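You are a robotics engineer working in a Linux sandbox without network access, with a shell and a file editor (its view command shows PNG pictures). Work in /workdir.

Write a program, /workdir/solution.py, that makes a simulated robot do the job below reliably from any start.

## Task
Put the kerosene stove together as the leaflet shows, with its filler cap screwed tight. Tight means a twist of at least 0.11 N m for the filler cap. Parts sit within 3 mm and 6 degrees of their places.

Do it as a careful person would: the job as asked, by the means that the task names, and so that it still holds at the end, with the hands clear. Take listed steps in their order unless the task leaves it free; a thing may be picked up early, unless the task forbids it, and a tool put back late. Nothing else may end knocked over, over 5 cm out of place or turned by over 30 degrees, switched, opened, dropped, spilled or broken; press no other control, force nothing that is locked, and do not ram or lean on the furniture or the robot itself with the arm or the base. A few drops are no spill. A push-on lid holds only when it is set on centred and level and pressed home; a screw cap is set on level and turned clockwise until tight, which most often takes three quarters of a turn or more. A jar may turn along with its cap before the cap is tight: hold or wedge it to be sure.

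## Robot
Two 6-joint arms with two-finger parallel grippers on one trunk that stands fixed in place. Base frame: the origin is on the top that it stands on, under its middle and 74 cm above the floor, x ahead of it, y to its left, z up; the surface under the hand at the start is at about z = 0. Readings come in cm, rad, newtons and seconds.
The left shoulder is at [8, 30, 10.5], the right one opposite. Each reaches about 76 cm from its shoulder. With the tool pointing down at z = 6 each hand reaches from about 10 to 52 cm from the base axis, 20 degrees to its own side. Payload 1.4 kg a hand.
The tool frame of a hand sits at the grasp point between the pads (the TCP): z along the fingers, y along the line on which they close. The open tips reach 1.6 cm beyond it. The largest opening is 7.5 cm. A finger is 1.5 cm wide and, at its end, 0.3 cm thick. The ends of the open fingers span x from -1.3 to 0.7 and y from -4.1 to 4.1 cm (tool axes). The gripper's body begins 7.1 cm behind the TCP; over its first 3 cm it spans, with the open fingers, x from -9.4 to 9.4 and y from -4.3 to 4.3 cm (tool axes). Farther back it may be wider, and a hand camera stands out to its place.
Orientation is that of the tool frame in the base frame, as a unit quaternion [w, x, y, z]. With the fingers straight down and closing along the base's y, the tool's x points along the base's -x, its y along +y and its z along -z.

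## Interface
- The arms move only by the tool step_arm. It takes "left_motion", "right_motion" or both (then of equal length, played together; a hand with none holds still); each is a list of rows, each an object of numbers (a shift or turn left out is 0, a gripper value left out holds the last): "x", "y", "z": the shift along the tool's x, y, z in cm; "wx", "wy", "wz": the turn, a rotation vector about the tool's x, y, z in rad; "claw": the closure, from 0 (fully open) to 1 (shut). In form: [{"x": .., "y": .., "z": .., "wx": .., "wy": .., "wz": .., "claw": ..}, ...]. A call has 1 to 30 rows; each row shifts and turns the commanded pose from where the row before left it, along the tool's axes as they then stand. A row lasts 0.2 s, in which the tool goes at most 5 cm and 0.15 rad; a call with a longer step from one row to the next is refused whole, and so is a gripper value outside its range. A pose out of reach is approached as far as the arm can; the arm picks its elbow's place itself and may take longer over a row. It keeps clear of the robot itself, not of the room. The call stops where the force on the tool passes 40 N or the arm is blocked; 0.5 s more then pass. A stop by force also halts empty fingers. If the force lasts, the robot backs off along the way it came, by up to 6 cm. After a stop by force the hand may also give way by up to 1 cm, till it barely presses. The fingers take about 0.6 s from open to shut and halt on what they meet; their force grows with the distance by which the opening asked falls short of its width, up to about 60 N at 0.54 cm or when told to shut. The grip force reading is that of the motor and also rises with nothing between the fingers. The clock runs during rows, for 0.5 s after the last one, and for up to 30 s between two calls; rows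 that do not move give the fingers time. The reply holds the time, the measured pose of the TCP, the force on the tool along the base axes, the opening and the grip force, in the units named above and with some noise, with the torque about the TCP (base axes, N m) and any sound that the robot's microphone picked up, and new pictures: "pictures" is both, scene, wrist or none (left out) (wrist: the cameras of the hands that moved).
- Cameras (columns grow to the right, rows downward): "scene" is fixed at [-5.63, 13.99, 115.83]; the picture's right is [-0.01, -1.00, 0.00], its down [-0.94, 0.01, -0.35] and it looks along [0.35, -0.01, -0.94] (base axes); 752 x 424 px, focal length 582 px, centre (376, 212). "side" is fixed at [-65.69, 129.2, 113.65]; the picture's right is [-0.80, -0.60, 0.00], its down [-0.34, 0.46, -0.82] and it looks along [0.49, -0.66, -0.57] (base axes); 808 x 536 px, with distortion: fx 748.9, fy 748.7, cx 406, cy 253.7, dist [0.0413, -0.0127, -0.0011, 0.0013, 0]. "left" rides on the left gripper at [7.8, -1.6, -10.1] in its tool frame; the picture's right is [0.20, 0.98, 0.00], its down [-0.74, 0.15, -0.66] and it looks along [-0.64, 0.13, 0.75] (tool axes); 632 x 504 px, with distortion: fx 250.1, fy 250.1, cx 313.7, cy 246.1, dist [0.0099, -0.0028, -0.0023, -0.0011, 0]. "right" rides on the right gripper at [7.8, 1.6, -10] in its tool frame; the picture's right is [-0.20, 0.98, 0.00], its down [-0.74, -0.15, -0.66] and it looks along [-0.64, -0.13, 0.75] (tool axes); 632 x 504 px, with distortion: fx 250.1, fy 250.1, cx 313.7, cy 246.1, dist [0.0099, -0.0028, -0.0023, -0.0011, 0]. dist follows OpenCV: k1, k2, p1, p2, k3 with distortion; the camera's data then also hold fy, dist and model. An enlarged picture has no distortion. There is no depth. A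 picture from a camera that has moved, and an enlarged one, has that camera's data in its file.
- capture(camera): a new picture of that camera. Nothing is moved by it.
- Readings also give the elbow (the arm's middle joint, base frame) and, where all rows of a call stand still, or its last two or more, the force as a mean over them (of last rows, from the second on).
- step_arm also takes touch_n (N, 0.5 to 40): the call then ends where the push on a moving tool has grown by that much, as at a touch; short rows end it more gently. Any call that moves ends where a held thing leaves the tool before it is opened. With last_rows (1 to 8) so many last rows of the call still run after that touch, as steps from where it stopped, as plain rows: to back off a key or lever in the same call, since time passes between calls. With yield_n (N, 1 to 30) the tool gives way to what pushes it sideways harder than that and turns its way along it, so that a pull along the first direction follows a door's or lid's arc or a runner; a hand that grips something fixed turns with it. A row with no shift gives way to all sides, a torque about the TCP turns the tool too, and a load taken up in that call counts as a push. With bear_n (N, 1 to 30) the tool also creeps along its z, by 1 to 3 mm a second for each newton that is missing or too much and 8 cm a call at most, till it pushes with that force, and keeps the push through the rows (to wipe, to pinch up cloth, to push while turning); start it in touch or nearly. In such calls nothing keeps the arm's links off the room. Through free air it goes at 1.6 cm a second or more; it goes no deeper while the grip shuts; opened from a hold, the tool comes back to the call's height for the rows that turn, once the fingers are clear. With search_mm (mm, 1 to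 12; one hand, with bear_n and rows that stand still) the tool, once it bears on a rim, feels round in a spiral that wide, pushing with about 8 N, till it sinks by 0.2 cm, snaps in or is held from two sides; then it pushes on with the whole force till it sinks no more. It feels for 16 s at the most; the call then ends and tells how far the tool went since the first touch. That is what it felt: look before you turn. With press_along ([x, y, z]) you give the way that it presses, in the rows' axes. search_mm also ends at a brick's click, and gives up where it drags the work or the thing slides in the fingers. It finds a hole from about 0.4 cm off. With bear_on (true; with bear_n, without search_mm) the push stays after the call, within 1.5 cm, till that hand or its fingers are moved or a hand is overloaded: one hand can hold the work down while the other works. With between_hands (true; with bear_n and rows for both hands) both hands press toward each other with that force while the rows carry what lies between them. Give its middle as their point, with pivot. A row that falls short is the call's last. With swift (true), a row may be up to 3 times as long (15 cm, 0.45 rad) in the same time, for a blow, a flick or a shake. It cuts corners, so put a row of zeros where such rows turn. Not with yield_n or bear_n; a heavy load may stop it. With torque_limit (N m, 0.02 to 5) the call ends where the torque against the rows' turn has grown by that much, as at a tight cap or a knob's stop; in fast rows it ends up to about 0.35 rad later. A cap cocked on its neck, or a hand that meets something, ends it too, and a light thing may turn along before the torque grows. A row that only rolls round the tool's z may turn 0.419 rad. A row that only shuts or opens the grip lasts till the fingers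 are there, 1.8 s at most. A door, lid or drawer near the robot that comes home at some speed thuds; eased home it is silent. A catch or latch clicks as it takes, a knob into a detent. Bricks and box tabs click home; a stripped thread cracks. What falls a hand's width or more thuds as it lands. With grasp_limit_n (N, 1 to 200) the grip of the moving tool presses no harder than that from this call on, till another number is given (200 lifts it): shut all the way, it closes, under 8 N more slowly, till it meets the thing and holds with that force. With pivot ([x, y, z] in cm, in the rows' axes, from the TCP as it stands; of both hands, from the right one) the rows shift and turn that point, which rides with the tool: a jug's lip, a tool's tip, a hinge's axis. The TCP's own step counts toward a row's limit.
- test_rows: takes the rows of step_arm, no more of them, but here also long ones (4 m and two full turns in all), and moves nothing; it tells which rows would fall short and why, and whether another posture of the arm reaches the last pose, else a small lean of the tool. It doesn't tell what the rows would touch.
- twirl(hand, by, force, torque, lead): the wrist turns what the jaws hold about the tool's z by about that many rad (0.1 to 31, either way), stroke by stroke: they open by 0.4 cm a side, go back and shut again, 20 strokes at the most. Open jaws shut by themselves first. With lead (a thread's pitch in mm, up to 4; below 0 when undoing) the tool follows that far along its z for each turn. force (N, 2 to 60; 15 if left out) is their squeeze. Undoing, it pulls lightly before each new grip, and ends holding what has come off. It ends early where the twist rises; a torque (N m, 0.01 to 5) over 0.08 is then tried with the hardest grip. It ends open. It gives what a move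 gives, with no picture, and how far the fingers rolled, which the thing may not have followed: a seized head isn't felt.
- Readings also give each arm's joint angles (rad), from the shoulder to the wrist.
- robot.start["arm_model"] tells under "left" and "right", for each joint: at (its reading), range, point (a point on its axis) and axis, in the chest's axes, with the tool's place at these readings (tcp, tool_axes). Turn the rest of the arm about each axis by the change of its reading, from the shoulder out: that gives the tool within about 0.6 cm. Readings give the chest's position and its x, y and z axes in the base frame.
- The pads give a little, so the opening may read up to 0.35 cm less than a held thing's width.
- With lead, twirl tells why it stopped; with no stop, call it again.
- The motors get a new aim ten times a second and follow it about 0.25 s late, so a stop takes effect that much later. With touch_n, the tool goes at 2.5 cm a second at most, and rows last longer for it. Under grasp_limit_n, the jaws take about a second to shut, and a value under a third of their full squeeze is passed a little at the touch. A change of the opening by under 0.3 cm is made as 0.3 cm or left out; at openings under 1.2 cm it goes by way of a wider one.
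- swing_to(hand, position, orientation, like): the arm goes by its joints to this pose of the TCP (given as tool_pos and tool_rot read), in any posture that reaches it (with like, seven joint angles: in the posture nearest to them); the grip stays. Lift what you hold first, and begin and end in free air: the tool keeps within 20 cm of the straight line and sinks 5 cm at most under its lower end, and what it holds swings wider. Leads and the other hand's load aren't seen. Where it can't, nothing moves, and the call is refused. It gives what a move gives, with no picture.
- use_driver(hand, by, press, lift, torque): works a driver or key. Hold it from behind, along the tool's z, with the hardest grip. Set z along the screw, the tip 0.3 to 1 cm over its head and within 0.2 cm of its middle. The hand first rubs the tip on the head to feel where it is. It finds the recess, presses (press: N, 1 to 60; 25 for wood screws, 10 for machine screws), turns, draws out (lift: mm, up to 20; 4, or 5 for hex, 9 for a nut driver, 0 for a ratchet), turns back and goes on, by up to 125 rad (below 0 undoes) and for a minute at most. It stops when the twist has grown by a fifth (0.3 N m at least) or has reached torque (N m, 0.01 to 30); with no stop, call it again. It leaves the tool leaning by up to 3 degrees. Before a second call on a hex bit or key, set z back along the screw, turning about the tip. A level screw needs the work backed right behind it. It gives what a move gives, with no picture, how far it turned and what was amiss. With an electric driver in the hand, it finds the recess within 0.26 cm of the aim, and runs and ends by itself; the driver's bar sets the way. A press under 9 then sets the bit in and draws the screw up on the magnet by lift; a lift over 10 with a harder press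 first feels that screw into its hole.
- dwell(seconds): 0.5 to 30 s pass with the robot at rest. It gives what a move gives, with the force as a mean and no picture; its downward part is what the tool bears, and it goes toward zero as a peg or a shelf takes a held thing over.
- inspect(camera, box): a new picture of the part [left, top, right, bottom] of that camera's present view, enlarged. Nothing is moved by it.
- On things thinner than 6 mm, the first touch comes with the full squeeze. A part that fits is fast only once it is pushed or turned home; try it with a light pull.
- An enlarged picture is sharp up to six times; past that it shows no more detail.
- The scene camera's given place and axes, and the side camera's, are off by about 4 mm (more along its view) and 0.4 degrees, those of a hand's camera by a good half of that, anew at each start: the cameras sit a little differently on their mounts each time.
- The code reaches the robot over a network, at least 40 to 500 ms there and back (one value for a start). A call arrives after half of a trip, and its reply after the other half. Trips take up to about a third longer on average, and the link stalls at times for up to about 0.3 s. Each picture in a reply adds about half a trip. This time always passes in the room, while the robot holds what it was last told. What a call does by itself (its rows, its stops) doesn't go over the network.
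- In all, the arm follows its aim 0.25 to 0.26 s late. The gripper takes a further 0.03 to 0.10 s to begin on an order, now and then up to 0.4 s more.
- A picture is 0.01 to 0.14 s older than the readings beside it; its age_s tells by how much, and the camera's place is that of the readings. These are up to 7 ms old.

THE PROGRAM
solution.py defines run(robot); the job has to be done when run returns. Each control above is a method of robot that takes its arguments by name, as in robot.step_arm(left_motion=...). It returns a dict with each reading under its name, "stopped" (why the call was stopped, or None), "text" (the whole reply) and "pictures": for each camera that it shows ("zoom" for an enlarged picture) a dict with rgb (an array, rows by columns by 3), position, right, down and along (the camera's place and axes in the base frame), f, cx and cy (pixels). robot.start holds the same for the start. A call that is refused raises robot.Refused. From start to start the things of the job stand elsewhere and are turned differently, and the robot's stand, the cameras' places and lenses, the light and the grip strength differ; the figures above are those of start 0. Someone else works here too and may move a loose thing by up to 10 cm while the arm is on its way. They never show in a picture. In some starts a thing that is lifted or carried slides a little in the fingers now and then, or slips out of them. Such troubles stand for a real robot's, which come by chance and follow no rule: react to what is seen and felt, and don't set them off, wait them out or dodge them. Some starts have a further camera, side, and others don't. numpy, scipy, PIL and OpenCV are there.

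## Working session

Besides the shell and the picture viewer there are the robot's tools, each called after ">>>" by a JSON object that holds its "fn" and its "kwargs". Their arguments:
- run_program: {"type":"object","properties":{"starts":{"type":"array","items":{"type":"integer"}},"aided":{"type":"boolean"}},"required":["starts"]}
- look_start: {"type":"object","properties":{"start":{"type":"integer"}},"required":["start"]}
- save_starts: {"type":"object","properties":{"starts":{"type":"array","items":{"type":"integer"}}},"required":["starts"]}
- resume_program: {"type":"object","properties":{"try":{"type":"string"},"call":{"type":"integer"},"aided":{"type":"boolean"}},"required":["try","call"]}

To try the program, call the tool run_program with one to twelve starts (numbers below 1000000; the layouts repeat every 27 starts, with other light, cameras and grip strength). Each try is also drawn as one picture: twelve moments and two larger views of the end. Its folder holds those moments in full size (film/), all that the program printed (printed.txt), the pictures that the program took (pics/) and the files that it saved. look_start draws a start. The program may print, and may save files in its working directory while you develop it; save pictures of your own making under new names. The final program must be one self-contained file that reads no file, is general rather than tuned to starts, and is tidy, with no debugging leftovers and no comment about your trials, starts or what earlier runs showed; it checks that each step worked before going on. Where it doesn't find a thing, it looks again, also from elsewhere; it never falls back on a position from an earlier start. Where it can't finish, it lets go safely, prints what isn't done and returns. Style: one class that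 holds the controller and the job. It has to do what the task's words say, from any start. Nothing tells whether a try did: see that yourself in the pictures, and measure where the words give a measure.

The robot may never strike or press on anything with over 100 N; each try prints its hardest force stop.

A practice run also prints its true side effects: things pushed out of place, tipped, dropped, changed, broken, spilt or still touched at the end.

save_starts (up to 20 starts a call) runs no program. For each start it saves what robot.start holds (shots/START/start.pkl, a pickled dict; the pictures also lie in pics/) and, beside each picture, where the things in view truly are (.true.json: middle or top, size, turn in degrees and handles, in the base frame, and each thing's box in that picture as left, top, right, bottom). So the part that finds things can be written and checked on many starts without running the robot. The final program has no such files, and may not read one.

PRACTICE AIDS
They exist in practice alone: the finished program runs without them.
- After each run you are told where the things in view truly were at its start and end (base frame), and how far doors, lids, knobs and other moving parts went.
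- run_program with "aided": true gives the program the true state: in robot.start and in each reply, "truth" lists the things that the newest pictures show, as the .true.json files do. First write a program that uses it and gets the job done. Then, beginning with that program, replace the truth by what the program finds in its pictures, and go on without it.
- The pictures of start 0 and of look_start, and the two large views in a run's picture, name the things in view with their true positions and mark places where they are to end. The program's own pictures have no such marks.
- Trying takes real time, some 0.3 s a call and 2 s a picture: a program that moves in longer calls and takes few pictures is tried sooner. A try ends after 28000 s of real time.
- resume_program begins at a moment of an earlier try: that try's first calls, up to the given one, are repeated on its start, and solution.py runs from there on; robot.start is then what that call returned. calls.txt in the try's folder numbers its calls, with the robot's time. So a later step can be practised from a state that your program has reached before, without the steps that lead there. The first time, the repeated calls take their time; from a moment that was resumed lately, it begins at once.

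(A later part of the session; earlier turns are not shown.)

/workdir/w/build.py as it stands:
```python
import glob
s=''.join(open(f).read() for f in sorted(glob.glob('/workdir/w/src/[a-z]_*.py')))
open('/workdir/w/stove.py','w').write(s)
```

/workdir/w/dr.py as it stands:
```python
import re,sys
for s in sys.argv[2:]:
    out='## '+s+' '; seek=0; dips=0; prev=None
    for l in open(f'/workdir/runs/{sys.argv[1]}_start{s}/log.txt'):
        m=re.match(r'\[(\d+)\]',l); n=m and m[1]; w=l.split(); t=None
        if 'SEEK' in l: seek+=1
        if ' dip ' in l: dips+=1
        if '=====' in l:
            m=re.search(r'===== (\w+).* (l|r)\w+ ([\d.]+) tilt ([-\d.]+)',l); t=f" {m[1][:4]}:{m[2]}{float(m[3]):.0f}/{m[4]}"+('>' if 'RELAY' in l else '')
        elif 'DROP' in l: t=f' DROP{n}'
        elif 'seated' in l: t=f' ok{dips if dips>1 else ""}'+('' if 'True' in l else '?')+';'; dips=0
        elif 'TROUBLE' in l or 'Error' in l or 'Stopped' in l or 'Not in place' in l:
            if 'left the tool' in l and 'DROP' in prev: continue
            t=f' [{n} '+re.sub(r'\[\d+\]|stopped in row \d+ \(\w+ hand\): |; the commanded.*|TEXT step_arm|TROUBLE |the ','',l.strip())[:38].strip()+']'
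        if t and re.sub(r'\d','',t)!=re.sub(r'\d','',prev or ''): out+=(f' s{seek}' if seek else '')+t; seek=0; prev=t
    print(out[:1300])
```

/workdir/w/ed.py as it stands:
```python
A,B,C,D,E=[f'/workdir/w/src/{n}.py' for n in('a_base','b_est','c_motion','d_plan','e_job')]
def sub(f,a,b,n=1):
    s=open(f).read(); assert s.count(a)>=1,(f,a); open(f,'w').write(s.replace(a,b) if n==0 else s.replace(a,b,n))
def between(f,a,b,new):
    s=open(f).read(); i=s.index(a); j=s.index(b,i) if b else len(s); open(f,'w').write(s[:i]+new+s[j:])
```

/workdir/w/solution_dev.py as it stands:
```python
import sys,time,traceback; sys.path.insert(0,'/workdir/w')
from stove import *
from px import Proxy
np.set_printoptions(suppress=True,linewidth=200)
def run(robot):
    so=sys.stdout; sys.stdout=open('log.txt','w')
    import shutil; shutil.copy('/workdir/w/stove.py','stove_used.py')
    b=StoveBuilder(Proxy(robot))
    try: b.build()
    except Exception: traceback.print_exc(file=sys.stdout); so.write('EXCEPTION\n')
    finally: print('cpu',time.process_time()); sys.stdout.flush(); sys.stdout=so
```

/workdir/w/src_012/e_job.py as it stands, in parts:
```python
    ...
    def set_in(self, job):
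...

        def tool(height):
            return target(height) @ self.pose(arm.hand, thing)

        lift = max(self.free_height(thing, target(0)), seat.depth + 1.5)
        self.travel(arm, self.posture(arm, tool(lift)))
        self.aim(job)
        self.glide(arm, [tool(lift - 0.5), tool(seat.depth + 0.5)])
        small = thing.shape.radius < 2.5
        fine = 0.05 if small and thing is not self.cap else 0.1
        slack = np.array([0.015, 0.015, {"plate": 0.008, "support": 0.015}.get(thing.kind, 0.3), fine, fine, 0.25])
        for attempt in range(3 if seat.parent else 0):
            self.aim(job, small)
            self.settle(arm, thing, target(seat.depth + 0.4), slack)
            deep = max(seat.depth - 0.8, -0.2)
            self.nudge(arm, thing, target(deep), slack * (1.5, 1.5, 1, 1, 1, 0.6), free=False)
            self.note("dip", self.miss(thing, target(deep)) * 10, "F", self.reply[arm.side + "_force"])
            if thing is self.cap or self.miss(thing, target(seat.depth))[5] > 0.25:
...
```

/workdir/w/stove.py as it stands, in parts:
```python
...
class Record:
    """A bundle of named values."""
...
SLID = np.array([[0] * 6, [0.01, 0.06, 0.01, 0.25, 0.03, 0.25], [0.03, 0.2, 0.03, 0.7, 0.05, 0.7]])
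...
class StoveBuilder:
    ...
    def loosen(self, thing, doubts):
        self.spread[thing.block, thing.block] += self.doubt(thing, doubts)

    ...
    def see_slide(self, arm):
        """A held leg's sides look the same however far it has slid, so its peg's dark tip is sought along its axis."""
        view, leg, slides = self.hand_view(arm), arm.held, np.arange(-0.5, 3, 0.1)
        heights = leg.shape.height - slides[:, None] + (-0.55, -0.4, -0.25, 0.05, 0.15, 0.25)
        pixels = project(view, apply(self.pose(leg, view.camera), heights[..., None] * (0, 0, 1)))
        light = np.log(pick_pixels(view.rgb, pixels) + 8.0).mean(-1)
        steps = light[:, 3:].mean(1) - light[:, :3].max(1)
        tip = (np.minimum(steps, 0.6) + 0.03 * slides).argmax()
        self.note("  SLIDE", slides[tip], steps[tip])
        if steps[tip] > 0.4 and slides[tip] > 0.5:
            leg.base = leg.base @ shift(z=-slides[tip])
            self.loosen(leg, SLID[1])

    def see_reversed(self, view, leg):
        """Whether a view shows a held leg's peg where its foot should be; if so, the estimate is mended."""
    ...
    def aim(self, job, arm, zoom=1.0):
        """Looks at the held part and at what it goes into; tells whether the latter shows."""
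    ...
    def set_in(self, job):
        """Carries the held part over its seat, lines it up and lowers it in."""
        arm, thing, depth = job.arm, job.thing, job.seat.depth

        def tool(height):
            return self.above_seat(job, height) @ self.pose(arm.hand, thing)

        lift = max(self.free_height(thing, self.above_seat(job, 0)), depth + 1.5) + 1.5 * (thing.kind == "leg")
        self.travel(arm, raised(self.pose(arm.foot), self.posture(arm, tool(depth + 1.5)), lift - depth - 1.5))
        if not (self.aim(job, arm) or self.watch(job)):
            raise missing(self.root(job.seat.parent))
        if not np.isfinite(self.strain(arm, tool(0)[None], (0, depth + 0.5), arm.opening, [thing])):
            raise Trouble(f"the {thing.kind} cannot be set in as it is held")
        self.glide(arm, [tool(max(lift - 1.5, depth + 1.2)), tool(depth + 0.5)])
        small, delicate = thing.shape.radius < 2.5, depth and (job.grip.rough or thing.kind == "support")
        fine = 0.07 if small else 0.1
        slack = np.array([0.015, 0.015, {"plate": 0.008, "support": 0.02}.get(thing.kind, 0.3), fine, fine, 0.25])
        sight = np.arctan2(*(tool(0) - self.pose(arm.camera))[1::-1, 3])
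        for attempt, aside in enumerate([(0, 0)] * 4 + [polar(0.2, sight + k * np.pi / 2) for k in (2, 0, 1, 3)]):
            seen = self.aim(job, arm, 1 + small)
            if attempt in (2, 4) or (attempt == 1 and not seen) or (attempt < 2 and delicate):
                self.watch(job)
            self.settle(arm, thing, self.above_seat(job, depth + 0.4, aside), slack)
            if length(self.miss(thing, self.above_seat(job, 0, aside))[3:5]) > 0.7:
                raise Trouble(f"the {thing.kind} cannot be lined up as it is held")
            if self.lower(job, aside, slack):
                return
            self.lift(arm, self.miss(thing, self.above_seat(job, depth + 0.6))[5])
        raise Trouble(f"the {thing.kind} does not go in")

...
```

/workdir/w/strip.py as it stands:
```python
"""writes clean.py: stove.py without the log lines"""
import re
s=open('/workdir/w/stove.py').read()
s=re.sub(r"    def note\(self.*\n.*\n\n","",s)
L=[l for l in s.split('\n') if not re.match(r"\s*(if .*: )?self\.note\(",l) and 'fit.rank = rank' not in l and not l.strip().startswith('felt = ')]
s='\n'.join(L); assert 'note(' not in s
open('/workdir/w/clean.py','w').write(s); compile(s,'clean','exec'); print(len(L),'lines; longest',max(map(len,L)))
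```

```bash
cd /workdir/w; python3 - <<'E'
from ed import *
sub(B,'''            self.loosen(leg, SLID[1])
''','''            self.loosen(leg, SLID[1])
            arm.grip = Record(**{**vars(arm.grip), "rough": True})
''')
sub(E,'''        small, delicate = thing.shape.radius < 2.5, depth and (job.grip.rough or thing.kind == "support")
''','''        small = thing.shape.radius < 2.5
''')
sub(E,'''            seen = self.aim(job, arm, 1 + small)
''','''            seen = self.aim(job, arm, 1 + small)
            delicate = depth and (arm.grip.rough or thing.kind == "support")
''')
E
python3 build.py; grep -n "rough" stove.py; cd ..; grep -h "see [a-z ]* True.*rank [12]" runs/03[035]_start*/log.txt | awk '{print $3,$4}' | sort | uniq -c; for r in 030 033; do python3 w/dr.py $r $(ls -d runs/${r}_start* | sed 's/.*start//') | grep -o "^## [0-9]*\|[a-z]*:[^ ]* ok[3-9][0-9]*\|[a-z]*:[^ ]* ok1[0-9]\|\[[^]]*\]" | tr '\n' ' '; done
```

```text
654:    """The pixels under short strokes through edge points; their pose is given in camera axes."""
823:                                play=play, rough=tilts is STEEP, opening=opening,
1391:            arm.grip = Record(**{**vars(arm.grip), "rough": True})
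1728:            if seat.parent and grip.rough and thing.kind not in RODS:
2046:            raise Trouble(f"the {thing.kind} slid through the fingers")
2070:        if job.thing.kind == "leg" and arm is job.arm and not job.grip.rough:
2153:            delicate = depth and (arm.grip.rough or thing.kind == "support")
      1 cap True
      2 drum True
     16 leg True
      1 leg rack
      4 narrow sleeve
      5 plate True
      6 spreader True
     24 support True
      2 tank True
      2 wick rack
     14 wick tube
      2 wide sleeve
## 100 ## 112 wide:r4/0.85 ok3 [385 leg slid through fingers] [407 leg is not where it was] [425 leg is not where it was] [442 leg is not where it was] [565 there is no way to take support to it] supp:l5/0.5 ok3 ## 113 [44 tank is not where it was] leg:l4/0.85 ok5 [531 there is no way to take support to it] [611 support does not sit in its place] ## 114 wick:r3/0.35 ok3 [434 a place is out of right arm's reach] leg:r7/1.0 ok5 supp:r6/0.75 ok3 ## 115 ## 116 leg:l3/0.5 ok7 supp:l5/0.65 ok5 ## 117 ## 118 plat:l5/0.65 ok4 [433 held thing left tool] ## 119 [107 there is no way to take cap to its pl] [None Stopped, as cap could not be put in pl] [None Not in place: cap, wick tube, wick tub] ## 120 ## 127 supp:l4/0.75 ok4 ## 131 ## 119 [318 held thing left tool] [484 leg does not go in] leg:l1/0.5 ok15 supp:l3/0.75 ok4 ## 121 ## 122 [514 held thing left tool] ## 123 wick:r3/0.65 ok5 leg:r4/0.85 ok3 supp:l3/0.75 ok3 ## 124 [478 held thing left tool] [529 held thing left tool] ## 125 wide:r4/0.85 ok4 leg:l4/0.65 ok4 [416 leg does not sit in its place] [None Stopped, as leg is nowhere to be seen.] [None Not in place: leg, leg, leg, plate, su] ## 126 [374 right arm fell short] ## 128 [538 out of reach] ## 129 [242 drum is not where it was] [314 held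 thing left tool] ## 130 ## 132 supp:l6/0.75 ok4 ## 133 [403 held thing left tool] supp:l5/0.65 ok3 
```

```bash
cd /workdir; grep "SEEK\|rod leg" runs/033_start125/log.txt | cut -c1-120 | head -50; python3 -c "
from PIL import Image
im=Image.open('runs/033_start125/film.png'); print(im.size)"
```

```text
[430]   rod leg [57.17 10.73  3.22] [ 0.16 -0.93 -0.34] [0.31]
[433] SEEK leg [57.17 10.73  3.22] [ 2.29 26.55 17.43]
[433]   rod leg [59.06 16.8   7.99] [ 0.1  -0.08  0.99] [-0.02  0.46]
[435] SEEK leg [59.06 16.8   7.99] [ -9.99 -16.61  15.3 ]
[435]   rod leg [58.25  7.78  0.7 ] [-0.01  1.    0.  ] [ 0.06  0.08 -0.  ]
[437] SEEK leg [42.43 16.33  2.44] [-20.36 -16.89  14.49]
[437]   rod leg [59.97 12.46  3.18] [-0.17  0.97 -0.18] [0.   0.05 0.   0.  ]
[439] SEEK leg [42.43 16.33  2.44] [-12.14  12.95  15.41]
[439]   rod leg [59.94 18.52  7.84] [0.24 0.02 0.97] [ 0.52 -0.    0.    0.  ]
[441] SEEK leg [59.94 18.52  7.84] [-2.81 14.53 15.06]
[441]   rod leg [58.32 18.31  8.05] [-0.02  0.02  1.  ] [0.02 0.   0.   0.47]
[443] SEEK leg [58.32 18.31  8.05] [-10.86  -7.2   26.31]
[443]   rod leg [58.2  15.94  8.95] [-0.03  0.14  0.99] [0.   0.   0.45 0.  ]
[445] SEEK leg [58.2  15.94  8.95] [ -8.43 -18.89   6.99]
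[445]   rod leg [58.28  8.49  0.7 ] [-0.02  1.    0.  ] [-0.    0.11  0.14  0.  ]
[447] SEEK leg [48. 12.  0.] [-16.69 -13.34  19.39]
[447]   rod leg [58.35 13.88  7.26] [-0.   -0.45  0.89] [ 0.61 -0.   -0.09  0.  ]
[449] SEEK leg [58.35 13.88  7.26] [-6.62 15.79 18.51]
[449]   rod leg [58.21 11.48  0.7 ] [ 0.02 -1.    0.  ] [ 0.22  0.   -0.    0.33]
[451] SEEK leg [58.21 11.48  0.7 ] [-15.63  14.49  15.16]
[451]   rod leg [45.83 18.18  0.94] [-0.19 -0.98  0.03] [0. 0. 0. 0.]
[454] SEEK leg [39. -6.  0.] [ 11.13 -18.11  17.56]
[454]   rod leg [46.25 17.73  0.99] [ 0.29  0.96 -0.04] [0. 0. 0. 0.]
[457] SEEK leg [54. 33.  0.] [-12.06  15.95  16.92]
[457]   rod leg [56.93 11.86  7.49] [-0.21 -0.32  0.92] [ 0.42 -0.01  0.    0.  ]
[459] SEEK leg [56.93 11.86  7.49] [-14.11  -3.18  24.72]
[459]   rod leg [40.28 20.53 13.77] [ 0.05  0.14 -0.99] [0. 0. 0. 0.]
[461] SEEK leg [15.  9.  0.] [-16.38   0.19  19.04]
[461]   rod leg [41.1  16.45 13.19] [ 0.02 -0.43  0.9 ] [0. 0. 0. 0.]
[465] SEEK leg [ 51. -15.   0.] [ -9.31 -15.97  17.98]
[465]   rod leg [67.63 -5.99  0.7 ] [-1.   -0.06  0.  ] [0.   0.   0.   0.39]
[468] SEEK leg [67.63 -5.99  0.7 ] [  0.95 -21.49  10.76]
[468]   rod leg [67.68 -6.01  0.7 ] [-1.   -0.05  0.  ] [0.   0.   0.38 0.04]
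[470] SEEK leg [67.68 -6.01  0.7 ] [-8.71 -5.27 25.37]
[470]   rod leg [69.08 -5.53  0.7 ] [1.   0.07 0.  ] [ 0.    0.33  0.04 -0.  ]
[472] SEEK leg [69.08 -5.53  0.7 ] [-19.44  -3.6    8.28]
[472]   rod leg [67.66 -5.72  0.7 ] [-1.   -0.08  0.  ] [ 0.37  0.04 -0.01  0.  ]
[476] SEEK leg [18. 30.  0.] [-9.57 -9.88 19.54]
[476]   rod leg [41.64  0.96  0.7 ] [-0.95  0.31  0.  ] [0.02]
[478] SEEK leg [51. 54.  0.] [-14.02  11.73  19.84]
[478]   rod leg [45.32 -0.86  0.7 ] [-0.04  1.    0.  ] [0.03 0.  ]
[481] SEEK leg [ 24. -12.   0.] [ -9.12 -11.72  19.48]
[481]   rod leg [43.11 19.83  7.57] [-0.33 -0.14  0.93] [0.   0.11 0.  ]
[484] SEEK leg [18. 57.  0.] [-12.83   4.91  19.8 ]
[484]   rod leg [24.68 10.83 10.49] [ 0.73 -0.67 -0.12] [0.11 0.   0.   0.  ]
[486] SEEK leg [51. 15.  0.] [-0.4   5.05 23.17]
[486]   rod leg [58.19  7.97  0.7 ] [-0.02 -1.    0.  ] [0.3  0.   0.   0.21]
[488] SEEK leg [58.19  7.97  0.7 ] [-10.53 -15.56  19.56]
[488]   rod leg [21.44  9.54  1.77] [ 0.67 -0.75  0.02] [0.2 0.  0.  0. ]
[492] SEEK leg [ 36. -33.   0.] [-12.36 -11.26  16.64]
(1280, 1000)
```

View /workdir/runs/033_start125/film.png

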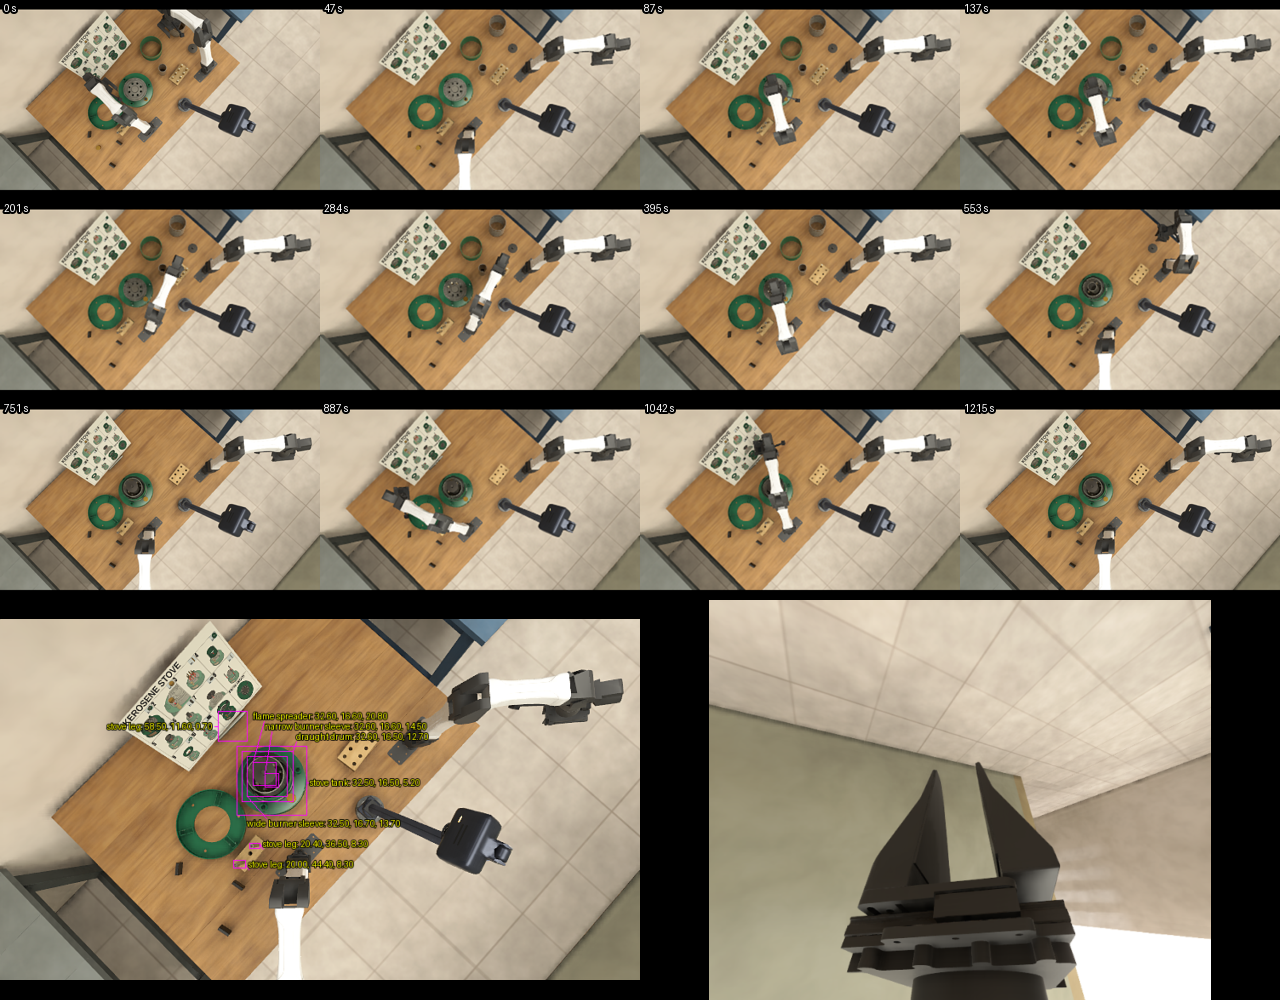

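```bash
cd /workdir/w; python3 build.py; python3 strip.py; python3 lint.py; cp solution_dev.py ../solution.py
```

```text
2349 lines; longest 120
unused def run
unused local doubt {'self'}
unused local rise {'self'}
unused local is_parked {'self'}
unused local is_gripping {'self'}
undefined set()
unread attrs set()
2349 lines; >120: 0 >130: 0 max 120
[(2334, 'print("Not in place: " + ", ".join(undone) if undone else "The stove is put together.")'), (2342, 'print(f"Stopped, as {trouble}.")')]
```

>>> {"fn": "run_program", "kwargs": {"starts": [134,135,136,137,138,139,140,141,142,143,144,145]}}

```text
start 134: the program ran to its end; ended at 1157 s after 659 calls; force stops 0; side effects: none; picture: runs/036_start134/film.png
truly, at the start (base frame, cm): stove tank middle [36.5, 15.4, 5.2], turned -92.0 degrees; wick tube middle [26.1, -6.5, 4.0], turned -98.0 degrees; wick tube middle [25.6, -10.0, 4.0], turned -98.0 degrees; wick tube middle [25.1, -13.6, 4.0], turned -98.0 degrees; wick tube middle [24.6, -17.2, 4.0], turned -98.0 degrees; wick tube middle [30.5, -7.1, 4.0], turned -98.0 degrees; wick tube middle [30.0, -10.6, 4.0], turned -98.0 degrees; wick tube middle [29.5, -14.2, 4.0], turned -98.0 degrees; wick tube middle [29.0, -17.8, 4.0], turned -98.0 degrees; draught drum middle [43.5, -8.9, 3.9], turned 3.0 degrees; wide burner sleeve middle [47.6, -30.2, 4.9], turned 142.0 degrees; narrow burner sleeve middle [15.4, 4.1, 5.7], turned -49.0 degrees; flame spreader middle [10.1, -14.8, 1.5], turned -174.0 degrees; stove leg middle [19.6, 46.7, 8.3], turned -79.0 degrees; stove leg middle [20.4, 42.7, 8.3], turned -79.0 degrees; stove leg middle [21.1, 38.8, 8.3], turned -79.0 degrees
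truly, at the end (base frame, cm): stove tank middle [36.5, 15.4, 5.2], turned -92.0 degrees; wick tube middle [40.4, 13.6, 9.4], turned -59.0 degrees; wick tube middle [40.5, 16.9, 9.4], turned 1.0 degrees; wick tube middle [34.7, 11.5, 9.4], turned -61.0 degrees; wick tube middle [38.2, 19.3, 9.4], turned -47.0 degrees; wick tube middle [38.0, 11.4, 9.4], turned -95.0 degrees; wick tube middle [34.9, 19.4, 9.4], turned -46.0 degrees; wick tube middle [32.5, 17.2, 9.4], turned -62.0 degrees; wick tube middle [32.4, 13.9, 9.4], turned -41.0 degrees; draught drum middle [36.5, 15.2, 12.7], turned 16.0 degrees; wide burner sleeve middle [36.4, 15.3, 13.7], turned -157.0 degrees; narrow burner sleeve middle [36.5, 15.4, 14.5], turned 133.0 degrees; flame spreader middle [36.5, 15.3, 20.8], turned -135.0 degrees; stove leg middle [31.2, 6.8, 13.7], turned 164.0 degrees; stove leg middle [46.5, 15.1, 13.7], turned -158.0 degrees; stove leg middle [31.7, 24.2, 13.7], turned -154.0 degrees

start 135: the program ran to its end; ended at 898 s after 494 calls; force stops 0; side effects: none; picture: runs/036_start135/film.png
truly, at the start (base frame, cm): stove tank middle [35.1, 16.1, 5.2], turned -97.0 degrees; wick tube middle [28.8, -7.3, 4.0], turned -88.0 degrees; wick tube middle [28.9, -10.9, 4.0], turned -88.0 degrees; wick tube middle [29.1, -14.5, 4.0], turned -88.0 degrees; wick tube middle [29.2, -18.1, 4.0], turned -88.0 degrees; wick tube middle [33.2, -7.1, 4.0], turned -88.0 degrees; wick tube middle [33.3, -10.7, 4.0], turned -88.0 degrees; wick tube middle [33.4, -14.3, 4.0], turned -88.0 degrees; wick tube middle [33.6, -17.9, 4.0], turned -88.0 degrees; draught drum middle [47.6, -9.3, 3.9], turned -84.0 degrees; wide burner sleeve middle [41.6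, -31.3, 4.9], turned 95.0 degrees; narrow burner sleeve middle [8.7, 6.6, 5.7], turned 82.0 degrees; flame spreader middle [11.9, -5.7, 1.5], turned 69.0 degrees; stove leg middle [18.1, 44.5, 8.3], turned -66.0 degrees; stove leg middle [19.7, 40.8, 8.3], turned -66.0 degrees; stove leg middle [21.4, 37.2, 8.3], turned -66.0 degrees
truly, at the end (base frame, cm): stove tank middle [35.1, 16.1, 5.2], turned -97.0 degrees; wick tube middle [33.9, 20.3, 9.4], turned -37.0 degrees; wick tube middle [36.2, 12.0, 9.4], turned -83.0 degrees; wick tube middle [30.9, 15.0, 9.4], turned -67.0 degrees; wick tube middle [32.9, 12.4, 9.4], turned -53.0 degrees; wick tube middle [39.2, 17.2, 9.4], turned -20.0 degrees; wick tube middle [37.2, 19.9, 9.4], turned -69.0 degrees; wick tube middle [38.8, 14.0, 9.4], turned -52.0 degrees; wick tube middle [31.3, 18.2, 9.4], turned -53.0 degrees; draught drum middle [35.2, 16.0, 12.7], turned -60.0 degrees; wide burner sleeve middle [35.2, 16.1, 13.7], turned 149.0 degrees; narrow burner sleeve middle [35.1, 16.0, 14.5], turned 120.0 degrees; flame spreader middle [35.2, 16.0, 20.8], turned 122.0 degrees; stove leg middle [45.0, 14.9, 13.7], turned -33.0 degrees; stove leg middle [31.2, 25.3, 13.7], turned -128.0 degrees; stove leg middle [29.0, 8.1, 13.7], turned -141.0 degrees

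start 136: the program ran to its end; ended at 861 s after 546 calls; force stops 0; side effects: none; picture: runs/036_start136/film.png
truly, at the start (base frame, cm): stove tank middle [37.6, 25.7, 5.2], turned -89.0 degrees; wick tube middle [26.7, 5.3, 4.0], turned -107.0 degrees; wick tube middle [25.6, 1.8, 4.0], turned -107.0 degrees; wick tube middle [24.6, -1.6, 4.0], turned -107.0 degrees; wick tube middle [23.5, -5.0, 4.0], turned -107.0 degrees; wick tube middle [30.9, 4.0, 4.0], turned -107.0 degrees; wick tube middle [29.8, 0.5, 4.0], turned -107.0 degrees; wick tube middle [28.8, -2.9, 4.0], turned -107.0 degrees; wick tube middle [27.7, -6.4, 4.0], turned -107.0 degrees; draught drum middle [43.3, 0.1, 3.9], turned -85.0 degrees; wide burner sleeve middle [49.5, -20.6, 4.9], turned 101.0 degrees; narrow burner sleeve middle [15.9, 16.7, 5.7], turned -82.0 degrees; flame spreader middle [12.7, 3.9, 1.5], turned -70.0 degrees; stove leg middle [12.1, 49.8, 8.3], turned -53.0 degrees; stove leg middle [14.5, 46.6, 8.3], turned -53.0 degrees; stove leg middle [16.8, 43.4, 8.3], turned -53.0 degrees
truly, at the end (base frame, cm): stove tank middle [37.6, 25.8, 5.2], turned -89.0 degrees; wick tube middle [35.8, 29.7, 9.4], turned -30.0 degrees; wick tube middle [39.3, 21.9, 9.4], turned -59.0 degrees; wick tube middle [39.1, 29.7, 9.4], turned -45.0 degrees; wick tube middle [33.5, 27.3, 9.4], turned -59.0 degrees; wick tube middle [41.5, 27.5, 9.4], turned -57.0 degrees; wick tube middle [36.0, 21.7, 9.4], turned -75.0 degrees; wick tube middle [41.5, 24.2, 9.4], turned -11.0 degrees; wick tube middle [33.6, 24.0, 9.4], turned -25.0 degrees; draught drum middle [37.7, 25.7, 12.7], turned -55.0 degrees; wide burner sleeve middle [37.6, 25.7, 13.7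], turned -172.0 degrees; narrow burner sleeve middle [37.5, 25.7, 14.5], turned -6.0 degrees; flame spreader middle [37.5, 25.8, 20.8], turned 6.0 degrees; stove leg middle [47.6, 26.0, 13.7], turned -117.0 degrees; stove leg middle [32.8, 17.0, 13.7], turned -101.0 degrees; stove leg middle [32.4, 34.3, 13.7], turned -74.0 degrees

start 137: the program ran to its end; ended at 1222 s after 737 calls; force stops 0; side effects: none; picture: runs/036_start137/film.png
truly, at the start (base frame, cm): stove tank middle [36.0, -24.4, 5.2], turned -95.0 degrees; wick tube middle [26.5, -47.2, 4.0], turned -94.0 degrees; wick tube middle [26.2, -50.8, 4.0], turned -94.0 degrees; wick tube middle [26.0, -54.4, 4.0], turned -94.0 degrees; wick tube middle [25.8, -57.9, 4.0], turned -94.0 degrees; wick tube middle [30.8, -47.4, 4.0], turned -94.0 degrees; wick tube middle [30.6, -51.0, 4.0], turned -94.0 degrees; wick tube middle [30.4, -54.6, 4.0], turned -94.0 degrees; wick tube middle [30.2, -58.2, 4.0], turned -94.0 degrees; draught drum middle [50.2, -49.1, 3.9], turned 173.0 degrees; wide burner sleeve middle [20.8, -70.9, 4.9], turned 159.0 degrees; narrow burner sleeve middle [34.7, -75.7, 5.7], turned -46.0 degrees; flame spreader middle [9.5, -48.0, 1.5], turned -44.0 degrees; stove leg middle [21.7, 5.4, 8.3], turned -87.0 degrees; stove leg middle [21.9, 1.4, 8.3], turned -87.0 degrees; stove leg middle [22.1, -2.6, 8.3], turned -87.0 degrees
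truly, at the end (base frame, cm): stove tank middle [31.1, -29.9, 5.2], turned -96.0 degrees; wick tube middle [27.3, -27.9, 9.4], turned -39.0 degrees; wick tube middle [29.0, -33.6, 9.4], turned -20.0 degrees; wick tube middle [32.4, -33.9, 9.4], turned -68.0 degrees; wick tube middle [26.9, -31.1, 9.4], turned -35.0 degrees; wick tube middle [34.9, -31.9, 9.4], turned -96.0 degrees; wick tube middle [33.1, -26.1, 9.4], turned -20.0 degrees; wick tube middle [35.2, -28.6, 9.4], turned -5.0 degrees; wick tube middle [29.8, -25.7, 9.4], turned -35.0 degrees; draught drum middle [31.2, -29.8, 12.7], turned 159.0 degrees; wide burner sleeve middle [31.1, -30.0, 13.7], turned -132.0 degrees; narrow burner sleeve middle [31.2, -29.9, 14.5], turned 8.0 degrees; flame spreader middle [31.3, -29.9, 20.8], turned 71.0 degrees; stove leg middle [27.1, -20.7, 13.7], turned -140.0 degrees; stove leg middle [25.2, -38.0, 13.7], turned -170.0 degrees; stove leg middle [41.1, -30.9, 13.7], turned -91.0 degrees

start 138: the program ran to its end; ended at 932 s after 493 calls; force stops 0; side effects: none; picture: runs/036_start138/film.png
truly, at the start (base frame, cm): stove tank middle [40.9, 19.7, 5.2], turned -82.0 degrees; wick tube middle [22.7, -7.0, 4.0], turned -94.0 degrees; wick tube middle [22.4, -10.6, 4.0], turned -94.0 degrees; wick tube middle [22.2, -14.2, 4.0], turned -94.0 degrees; wick tube middle [21.9, -17.8, 4.0], turned -94.0 degrees; wick tube middle [27.1, -7.4, 4.0], turned -94.0 degrees; wick tube middle [26.8, -11.0, 4.0], turned -94.0 degrees; wick tube middle [26.6, -14.5, 4.0], turned -94.0 degrees; wick tube middle [26.3, -18.1, 4.0], turned -94.0 degrees; draught drum middle [42.6, -8.7, 3.9], turned -11.0 degrees; wide burner sleeve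 middle [27.6, -28.8, 4.9], turned 82.0 degrees; narrow burner sleeve middle [10.8, -3.8, 5.7], turned 166.0 degrees; flame spreader middle [21.4, 4.5, 1.5], turned -79.0 degrees; stove leg middle [23.0, 46.4, 8.3], turned -90.0 degrees; stove leg middle [23.0, 42.4, 8.3], turned -90.0 degrees; stove leg middle [23.0, 38.4, 8.3], turned -90.0 degrees
truly, at the end (base frame, cm): stove tank middle [40.9, 19.8, 5.2], turned -82.0 degrees; wick tube middle [44.5, 21.9, 9.4], turned -6.0 degrees; wick tube middle [45.0, 18.7, 9.4], turned -37.0 degrees; wick tube middle [41.9, 23.9, 9.4], turned -21.0 degrees; wick tube middle [43.0, 16.0, 9.4], turned -69.0 degrees; wick tube middle [39.8, 15.6, 9.4], turned -53.0 degrees; wick tube middle [38.6, 23.4, 9.4], turned -36.0 degrees; wick tube middle [36.7, 20.8, 9.4], turned -51.0 degrees; wick tube middle [37.1, 17.6, 9.4], turned -35.0 degrees; draught drum middle [40.8, 19.7, 12.7], turned 13.0 degrees; wide burner sleeve middle [41.0, 19.7, 13.7], turned 117.0 degrees; narrow burner sleeve middle [40.9, 19.7, 14.5], turned -141.0 degrees; flame spreader middle [41.0, 19.7, 20.8], turned -42.0 degrees; stove leg middle [50.8, 21.2, 13.7], turned -159.0 degrees; stove leg middle [37.2, 10.5, 13.7], turned -157.0 degrees; stove leg middle [34.6, 27.6, 13.7], turned -127.0 degrees

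start 139: the program ran to its end; ended at 886 s after 519 calls; force stops 0; side effects: none; picture: runs/036_start139/film.png
truly, at the start (base frame, cm): stove tank middle [36.8, 14.5, 5.2], turned -91.0 degrees; wick tube middle [18.6, -10.3, 4.0], turned -80.0 degrees; wick tube middle [19.2, -13.8, 4.0], turned -80.0 degrees; wick tube middle [19.9, -17.4, 4.0], turned -80.0 degrees; wick tube middle [20.5, -20.9, 4.0], turned -80.0 degrees; wick tube middle [22.9, -9.5, 4.0], turned -80.0 degrees; wick tube middle [23.5, -13.1, 4.0], turned -80.0 degrees; wick tube middle [24.2, -16.6, 4.0], turned -80.0 degrees; wick tube middle [24.8, -20.1, 4.0], turned -80.0 degrees; draught drum middle [44.6, -10.9, 3.9], turned -90.0 degrees; wide burner sleeve middle [41.0, -31.8, 4.9], turned 52.0 degrees; narrow burner sleeve middle [30.8, -2.4, 5.7], turned -92.0 degrees; flame spreader middle [15.8, 13.4, 1.5], turned 95.0 degrees; stove leg middle [18.8, 41.2, 8.3], turned -96.0 degrees; stove leg middle [18.4, 37.2, 8.3], turned -96.0 degrees; stove leg middle [18.0, 33.2, 8.3], turned -96.0 degrees
truly, at the end (base frame, cm): stove tank middle [36.8, 14.5, 5.2], turned -91.0 degrees; wick tube middle [35.2, 18.6, 9.4], turned 1.0 degrees; wick tube middle [40.7, 16.0, 9.4], turned 14.0 degrees; wick tube middle [38.4, 18.4, 9.4], turned -28.0 degrees; wick tube middle [35.0, 10.5, 9.4], turned -34.0 degrees; wick tube middle [40.6, 12.8, 9.4], turned -45.0 degrees; wick tube middle [32.7, 12.9, 9.4], turned -62.0 degrees; wick tube middle [38.4, 10.5, 9.4], turned -63.0 degrees; wick tube middle [32.8, 16.2, 9.4], turned -46.0 degrees; draught drum middle [36.8, 14.4, 12.7], turned -41.0 degrees; wide burner sleeve middle [36.8, 14.5, 13.7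], turned 118.0 degrees; narrow burner sleeve middle [36.7, 14.6, 14.5], turned -77.0 degrees; flame spreader middle [36.7, 14.6, 20.8], turned 169.0 degrees; stove leg middle [31.6, 5.9, 13.7], turned -150.0 degrees; stove leg middle [31.9, 23.3, 13.7], turned -105.0 degrees; drip ring middle [36.7, 14.5, 20.7], turned 149.0 degrees

start 140: the program ran to its end; ended at 920 s after 512 calls; force stops 0; side effects: none; picture: runs/036_start140/film.png
truly, at the start (base frame, cm): stove tank middle [33.2, -25.5, 5.2], turned 178.0 degrees; wick tube middle [22.2, -50.7, 4.0], turned -104.0 degrees; wick tube middle [21.3, -54.2, 4.0], turned -104.0 degrees; wick tube middle [20.4, -57.7, 4.0], turned -104.0 degrees; wick tube middle [19.6, -61.2, 4.0], turned -104.0 degrees; wick tube middle [26.4, -51.7, 4.0], turned -104.0 degrees; wick tube middle [25.6, -55.2, 4.0], turned -104.0 degrees; wick tube middle [24.7, -58.7, 4.0], turned -104.0 degrees; wick tube middle [23.8, -62.2, 4.0], turned -104.0 degrees; draught drum middle [45.2, -52.9, 3.9], turned -82.0 degrees; wide burner sleeve middle [35.1, -75.7, 4.9], turned -98.0 degrees; narrow burner sleeve middle [50.6, -27.8, 5.7], turned 88.0 degrees; flame spreader middle [11.5, -16.7, 1.5], turned -84.0 degrees; stove leg middle [23.4, 2.6, 8.3], turned -85.0 degrees; stove leg middle [23.7, -1.4, 8.3], turned -85.0 degrees; stove leg middle [24.0, -5.3, 8.3], turned -85.0 degrees
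truly, at the end (base frame, cm): stove tank middle [33.2, -25.4, 5.2], turned 178.0 degrees; wick tube middle [34.7, -29.4, 9.4], turned -50.0 degrees; wick tube middle [29.2, -23.7, 9.4], turned 30.0 degrees; wick tube middle [31.4, -29.3, 9.4], turned -47.0 degrees; wick tube middle [37.1, -24.0, 9.4], turned -1.0 degrees; wick tube middle [35.0, -21.6, 9.4], turned -17.0 degrees; wick tube middle [37.0, -27.2, 9.4], turned -1.0 degrees; wick tube middle [29.1, -26.9, 9.4], turned -33.0 degrees; wick tube middle [31.7, -21.4, 9.4], turned -2.0 degrees; draught drum middle [33.1, -25.3, 12.7], turned -56.0 degrees; wide burner sleeve middle [33.3, -25.4, 13.7], turned -42.0 degrees; narrow burner sleeve middle [33.1, -25.4, 14.5], turned 56.0 degrees; flame spreader middle [33.1, -25.3, 20.8], turned -115.0 degrees; stove leg middle [32.8, -35.4, 13.7], turned -168.0 degrees; stove leg middle [42.0, -20.8, 13.7], turned 176.0 degrees; stove leg middle [24.7, -20.1, 13.7], turned -105.0 degrees

start 141: the program ran to its end; ended at 954 s after 574 calls; force stops 0; side effects: none; picture: runs/036_start141/film.png
truly, at the start (base frame, cm): stove tank middle [41.8, -4.0, 5.2], turned 2.0 degrees; wick tube middle [22.5, -37.3, 4.0], turned -88.0 degrees; wick tube middle [22.6, -40.9, 4.0], turned -88.0 degrees; wick tube middle [22.8, -44.5, 4.0], turned -88.0 degrees; wick tube middle [22.9, -48.1, 4.0], turned -88.0 degrees; wick tube middle [26.9, -37.1, 4.0], turned -88.0 degrees; wick tube middle [27.0, -40.7, 4.0], turned -88.0 degrees; wick tube middle [27.2, -44.3, 4.0], turned -88.0 degrees; wick tube middle [27.3, -47.9, 4.0], turned -88.0 degrees; draught drum middle [45.0, -26.3, 3.9], turned -87.0 degrees; wide burner sleeve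 middle [56.0, -45.9, 4.9], turned -90.0 degrees; narrow burner sleeve middle [17.0, -12.9, 5.7], turned -157.0 degrees; flame spreader middle [27.9, -25.9, 1.5], turned -22.0 degrees; stove leg middle [24.5, 18.9, 8.3], turned -90.0 degrees; stove leg middle [24.5, 14.9, 8.3], turned -90.0 degrees; stove leg middle [24.5, 10.9, 8.3], turned -90.0 degrees
truly, at the end (base frame, cm): stove tank middle [41.8, -4.0, 5.2], turned 1.0 degrees; wick tube middle [40.2, -8.0, 9.4], turned -91.0 degrees; wick tube middle [37.8, -2.4, 9.4], turned 32.0 degrees; wick tube middle [45.7, -2.3, 9.4], turned 17.0 degrees; wick tube middle [43.3, 0.0, 9.4], turned 18.0 degrees; wick tube middle [40.0, 0.0, 9.4], turned -73.0 degrees; wick tube middle [45.8, -5.4, 9.4], turned -94.0 degrees; wick tube middle [37.8, -5.7, 9.4], turned -27.0 degrees; wick tube middle [43.5, -7.9, 9.4], turned 16.0 degrees; draught drum middle [41.9, -4.0, 12.7], turned -53.0 degrees; wide burner sleeve middle [41.8, -3.9, 13.7], turned -44.0 degrees; narrow burner sleeve middle [41.9, -3.9, 14.5], turned 143.0 degrees; flame spreader middle [41.9, -3.9, 20.8], turned -35.0 degrees; stove leg middle [50.6, -8.7, 13.7], turned -149.0 degrees; stove leg middle [33.3, -9.2, 13.7], turned -120.0 degrees; stove leg middle [41.5, 6.0, 13.7], turned -104.0 degrees

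start 142: the program ran to its end; ended at 866 s after 526 calls; force stops 0; side effects: none; picture: runs/036_start142/film.png
truly, at the start (base frame, cm): stove tank middle [36.4, -22.8, 5.2], turned -89.0 degrees; wick tube middle [21.4, -52.9, 4.0], turned -88.0 degrees; wick tube middle [21.5, -56.5, 4.0], turned -88.0 degrees; wick tube middle [21.6, -60.1, 4.0], turned -88.0 degrees; wick tube middle [21.7, -63.7, 4.0], turned -88.0 degrees; wick tube middle [25.8, -52.8, 4.0], turned -88.0 degrees; wick tube middle [25.9, -56.4, 4.0], turned -88.0 degrees; wick tube middle [26.0, -60.0, 4.0], turned -88.0 degrees; wick tube middle [26.1, -63.6, 4.0], turned -88.0 degrees; draught drum middle [40.4, -54.1, 3.9], turned 17.0 degrees; wide burner sleeve middle [41.7, -73.9, 4.9], turned -79.0 degrees; narrow burner sleeve middle [16.4, -30.4, 5.7], turned 40.0 degrees; flame spreader middle [4.5, -47.7, 1.5], turned -95.0 degrees; stove leg middle [20.6, 6.5, 8.3], turned -99.0 degrees; stove leg middle [19.9, 2.5, 8.3], turned -99.0 degrees; stove leg middle [19.3, -1.4, 8.3], turned -99.0 degrees
truly, at the end (base frame, cm): stove tank middle [36.4, -22.8, 5.2], turned -89.0 degrees; wick tube middle [38.1, -26.7, 9.4], turned -77.0 degrees; wick tube middle [40.3, -24.3, 9.4], turned -33.0 degrees; wick tube middle [40.2, -21.1, 9.4], turned 1.0 degrees; wick tube middle [32.4, -24.5, 9.4], turned -14.0 degrees; wick tube middle [32.3, -21.3, 9.4], turned -12.0 degrees; wick tube middle [34.6, -18.8, 9.4], turned 0.0 degrees; wick tube middle [34.7, -26.8, 9.4], turned -29.0 degrees; wick tube middle [37.8, -18.8, 9.4], turned 46.0 degrees; draught drum middle [36.4, -22.8, 12.7], turned 63.0 degrees; wide burner sleeve middle [36.4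, -22.8, 13.7], turned -20.0 degrees; narrow burner sleeve middle [36.4, -22.8, 14.5], turned 28.0 degrees; flame spreader middle [36.4, -22.7, 20.8], turned -34.0 degrees; stove leg middle [46.4, -22.6, 13.7], turned -116.0 degrees; stove leg middle [31.6, -31.6, 13.7], turned -166.0 degrees; stove leg middle [31.1, -14.3, 13.7], turned -150.0 degrees

start 143: the program ran to its end; ended at 1471 s after 624 calls; force stops 0; side effects: none; picture: runs/036_start143/film.png
truly, at the start (base frame, cm): stove tank middle [34.0, 20.4, 5.2], turned -94.0 degrees; wick tube middle [10.1, -1.1, 4.0], turned -80.0 degrees; wick tube middle [10.7, -4.6, 4.0], turned -80.0 degrees; wick tube middle [11.4, -8.2, 4.0], turned -80.0 degrees; wick tube middle [12.0, -11.7, 4.0], turned -80.0 degrees; wick tube middle [14.4, -0.3, 4.0], turned -80.0 degrees; wick tube middle [15.0, -3.9, 4.0], turned -80.0 degrees; wick tube middle [15.7, -7.4, 4.0], turned -80.0 degrees; wick tube middle [16.3, -10.9, 4.0], turned -80.0 degrees; draught drum middle [35.2, -7.9, 3.9], turned -70.0 degrees; wide burner sleeve middle [38.3, -29.1, 4.9], turned 139.0 degrees; narrow burner sleeve middle [9.4, 12.1, 5.7], turned -81.0 degrees; flame spreader middle [15.2, 21.3, 1.5], turned -87.0 degrees; stove leg middle [16.8, 45.8, 8.3], turned -74.0 degrees; stove leg middle [18.0, 42.0, 8.3], turned -74.0 degrees; stove leg middle [19.1, 38.2, 8.3], turned -74.0 degrees
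truly, at the end (base frame, cm): stove tank middle [33.9, 20.3, 5.2], turned -93.0 degrees; wick tube middle [37.7, 18.5, 9.4], turned -19.0 degrees; wick tube middle [32.4, 24.4, 9.4], turned -1.0 degrees; wick tube middle [37.9, 21.7, 9.4], turned 13.0 degrees; wick tube middle [35.7, 24.2, 9.4], turned -37.0 degrees; wick tube middle [29.8, 19.0, 9.4], turned -49.0 degrees; wick tube middle [35.2, 16.3, 9.4], turned -52.0 degrees; wick tube middle [31.9, 16.5, 9.4], turned -18.0 degrees; wick tube middle [29.9, 22.3, 9.4], turned -18.0 degrees; draught drum middle [33.9, 20.4, 12.7], turned -47.0 degrees; wide burner sleeve middle [33.8, 20.4, 13.7], turned -139.0 degrees; narrow burner sleeve middle [33.8, 20.3, 14.5], turned -55.0 degrees; flame spreader middle [33.8, 20.3, 20.8], turned -135.0 degrees; stove leg middle [43.9, 19.7, 13.7], turned -173.0 degrees; stove leg middle [29.4, 29.3, 13.7], turned -153.0 degrees; stove leg middle [28.3, 12.0, 13.7], turned -154.0 degrees

start 144: the program ran to its end; ended at 778 s after 511 calls; force stops 0; side effects: none; picture: runs/036_start144/film.png
truly, at the start (base frame, cm): stove tank middle [39.7, 31.8, 5.2], turned 91.0 degrees; wick tube middle [19.6, 11.8, 4.0], turned -93.0 degrees; wick tube middle [19.4, 8.2, 4.0], turned -93.0 degrees; wick tube middle [19.3, 4.6, 4.0], turned -93.0 degrees; wick tube middle [19.1, 1.0, 4.0], turned -93.0 degrees; wick tube middle [24.0, 11.6, 4.0], turned -93.0 degrees; wick tube middle [23.8, 8.0, 4.0], turned -93.0 degrees; wick tube middle [23.7, 4.4, 4.0], turned -93.0 degrees; wick tube middle [23.5, 0.8, 4.0], turned -93.0 degrees; draught drum middle [44.6, 7.9, 3.9], turned -88.0 degrees; wide burner sleeve middle [27.3, -14.4, 4.9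], turned -147.0 degrees; narrow burner sleeve middle [51.7, -7.2, 5.7], turned -69.0 degrees; flame spreader middle [19.1, 37.0, 1.5], turned -25.0 degrees; stove leg middle [2.5, 52.7, 8.3], turned -54.0 degrees; stove leg middle [4.8, 49.4, 8.3], turned -54.0 degrees; stove leg middle [7.1, 46.2, 8.3], turned -54.0 degrees
truly, at the end (base frame, cm): stove tank middle [39.8, 31.8, 5.2], turned 91.0 degrees; wick tube middle [38.2, 27.7, 9.4], turned -43.0 degrees; wick tube middle [41.3, 35.7, 9.4], turned 32.0 degrees; wick tube middle [43.7, 30.2, 9.4], turned -32.0 degrees; wick tube middle [35.8, 33.4, 9.4], turned -48.0 degrees; wick tube middle [43.6, 33.4, 9.4], turned -14.0 degrees; wick tube middle [38.0, 35.6, 9.4], turned -29.0 degrees; wick tube middle [41.4, 27.8, 9.4], turned 4.0 degrees; wick tube middle [35.8, 30.0, 9.4], turned -13.0 degrees; draught drum middle [39.8, 31.8, 12.7], turned -56.0 degrees; wide burner sleeve middle [39.8, 31.8, 13.7], turned -69.0 degrees; narrow burner sleeve middle [39.9, 31.8, 14.5], turned -24.0 degrees; flame spreader middle [39.9, 31.8, 20.8], turned -113.0 degrees; stove leg middle [44.6, 40.5, 13.7], turned -148.0 degrees; stove leg middle [44.9, 23.2, 13.7], turned 179.0 degrees; stove leg middle [29.7, 31.5, 13.7], turned -165.0 degrees

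start 145: the program ran to its end; ended at 859 s after 519 calls; force stops 0; side effects: none; picture: runs/036_start145/film.png
truly, at the start (base frame, cm): stove tank middle [34.1, -14.0, 5.2], turned -88.0 degrees; wick tube middle [17.2, -38.8, 4.0], turned -126.0 degrees; wick tube middle [15.1, -41.7, 4.0], turned -126.0 degrees; wick tube middle [13.0, -44.6, 4.0], turned -126.0 degrees; wick tube middle [10.9, -47.5, 4.0], turned -126.0 degrees; wick tube middle [20.8, -41.4, 4.0], turned -126.0 degrees; wick tube middle [18.7, -44.3, 4.0], turned -126.0 degrees; wick tube middle [16.5, -47.2, 4.0], turned -126.0 degrees; wick tube middle [14.4, -50.1, 4.0], turned -126.0 degrees; draught drum middle [38.5, -43.0, 3.9], turned 152.0 degrees; wide burner sleeve middle [34.5, -65.6, 4.9], turned -11.0 degrees; narrow burner sleeve middle [53.0, -24.4, 5.7], turned -123.0 degrees; flame spreader middle [18.5, -61.6, 1.5], turned -152.0 degrees; stove leg middle [22.8, 19.2, 8.3], turned -94.0 degrees; stove leg middle [22.5, 15.2, 8.3], turned -94.0 degrees; stove leg middle [22.3, 11.2, 8.3], turned -94.0 degrees
truly, at the end (base frame, cm): stove tank middle [34.1, -13.9, 5.2], turned -89.0 degrees; wick tube middle [32.5, -18.0, 9.4], turned -27.0 degrees; wick tube middle [35.8, -17.9, 9.4], turned 15.0 degrees; wick tube middle [30.1, -12.5, 9.4], turned 31.0 degrees; wick tube middle [38.0, -12.2, 9.4], turned 17.0 degrees; wick tube middle [35.6, -10.0, 9.4], turned 48.0 degrees; wick tube middle [30.1, -15.7, 9.4], turned -14.0 degrees; draught drum middle [34.1, -13.8, 12.7], turned -161.0 degrees; wide burner sleeve middle [34.1, -14.0, 13.7], turned 51.0 degrees; narrow burner sleeve middle [34.1, -14.0, 14.5], turned -102.0 degrees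; flame spreader middle [34.1, -14.0, 20.8], turned -59.0 degrees; stove leg middle [44.1, -13.7, 13.7], turned -115.0 degrees; stove leg middle [29.3, -22.7, 13.7], turned -149.0 degrees; stove leg middle [28.9, -5.4, 13.7], turned -103.0 degrees; drip ring middle [34.1, -13.9, 20.7], turned -88.0 degrees; pan rest middle [24.7, -14.3, 22.0], turned -179.0 degrees
```

```bash
cd /workdir/w; cp final_v1.py ../solution.py; python3 dr.py 036 $(seq 134 145) | grep -o "^## [0-9]*\|[a-z]*:[^ ]* ok[3-9][0-9]*\|[a-z]*:[^ ]* ok1[0-9]\|\[[^]]*\]" | tr '\n' ' '; echo; grep -c "put together" ../runs/036_*/log.txt | sed 's/.*start//;s/.log.txt//' | tr '\n' ' '; echo; grep -h SLIDE ../runs/036_*/log.txt | awk '{print $3"/"$4}' | tr '\n' ' '; python3 ends.py 036
```

```text
## 134 [310 held thing left tool] [398 held thing left tool] [580 out of reach] [599 out of reach] ## 135 ## 136 [36 cap is not where it was] ## 137 [35 tank is not where it was] [264 held thing left tool] [456 held thing left tool] [481 held thing left tool] [560 held thing left tool] [579 support is not where it was] [673 there is no way to take support to it] [None Stopped, as support could not be put i] [None Not in place: support] ## 138 ## 139 wide:r4/0.85 ok4 ## 140 supp:r5/0.75 ok4 supp:r5/0.75 ok4 ## 141 supp:r5/0.95 ok3 [504 held thing left tool] ## 142 supp:r5/0.65 ok3 ## 143 [None Stopped, as support is nowhere to be s] [None Not in place: support, support, suppor] ## 144 ## 145 
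134:1 135:1 136:1 137:0 138:1 139:1 140:1 141:1 142:1 143:0 144:1 145:1 
-0.0/1.04 -0.0/0.84 -0.0/0.75 -0.0/0.7 -0.0/0.98 -0.0/0.61 0.1/0.67 -0.0/1.16 -0.0/0.68 -0.0/1.07 -0.1/0.62 -0.0/0.73 2.0/0.91 -0.0/1.0 -0.0/0.67 -0.0/0.7 -0.0/0.81 -0.0/0.85 -0.0/0.88 -0.0/0.97 -0.2/1.12 -0.1/1.01 -0.1/0.87 -0.1/0.95 -0.0/0.62 -0.1/0.83 -0.1/0.67 -0.1/0.7 -0.0/0.66 -0.1/1.02 -0.0/1.16 -0.0/1.13 -0.0/0.86 -0.0/0.85 -0.0/1.06 -0.0/0.63 -0.0/0.9 -0.0/0.9 -0.0/1.28 -0.0/0.96 -0.0/0.72 -0.0/0.89 0.2/0.76 0.1/1.01 0.3/0.73 0.2/1.09 0.1/1.06 0.2/0.69 -0.0/1.0 -0.0/0.72 0.1/0.8 -0.0/0.97 0.1/1.09 -0.0/1.28 -0.0/0.94 -0.0/0.74 -0.0/0.7 -0.0/0.82 -0.1/1.11 -0.0/0.78 -0.0/0.76 -0.0/0.86 0.1/0.74 -0.0/0.98 -0.0/1.1 -0.0/1.05 -0.0/1.27 -0.0/1.13 -0.0/0.96 -0.0/0.97 -0.1/0.87 -0.0/0.76 
```

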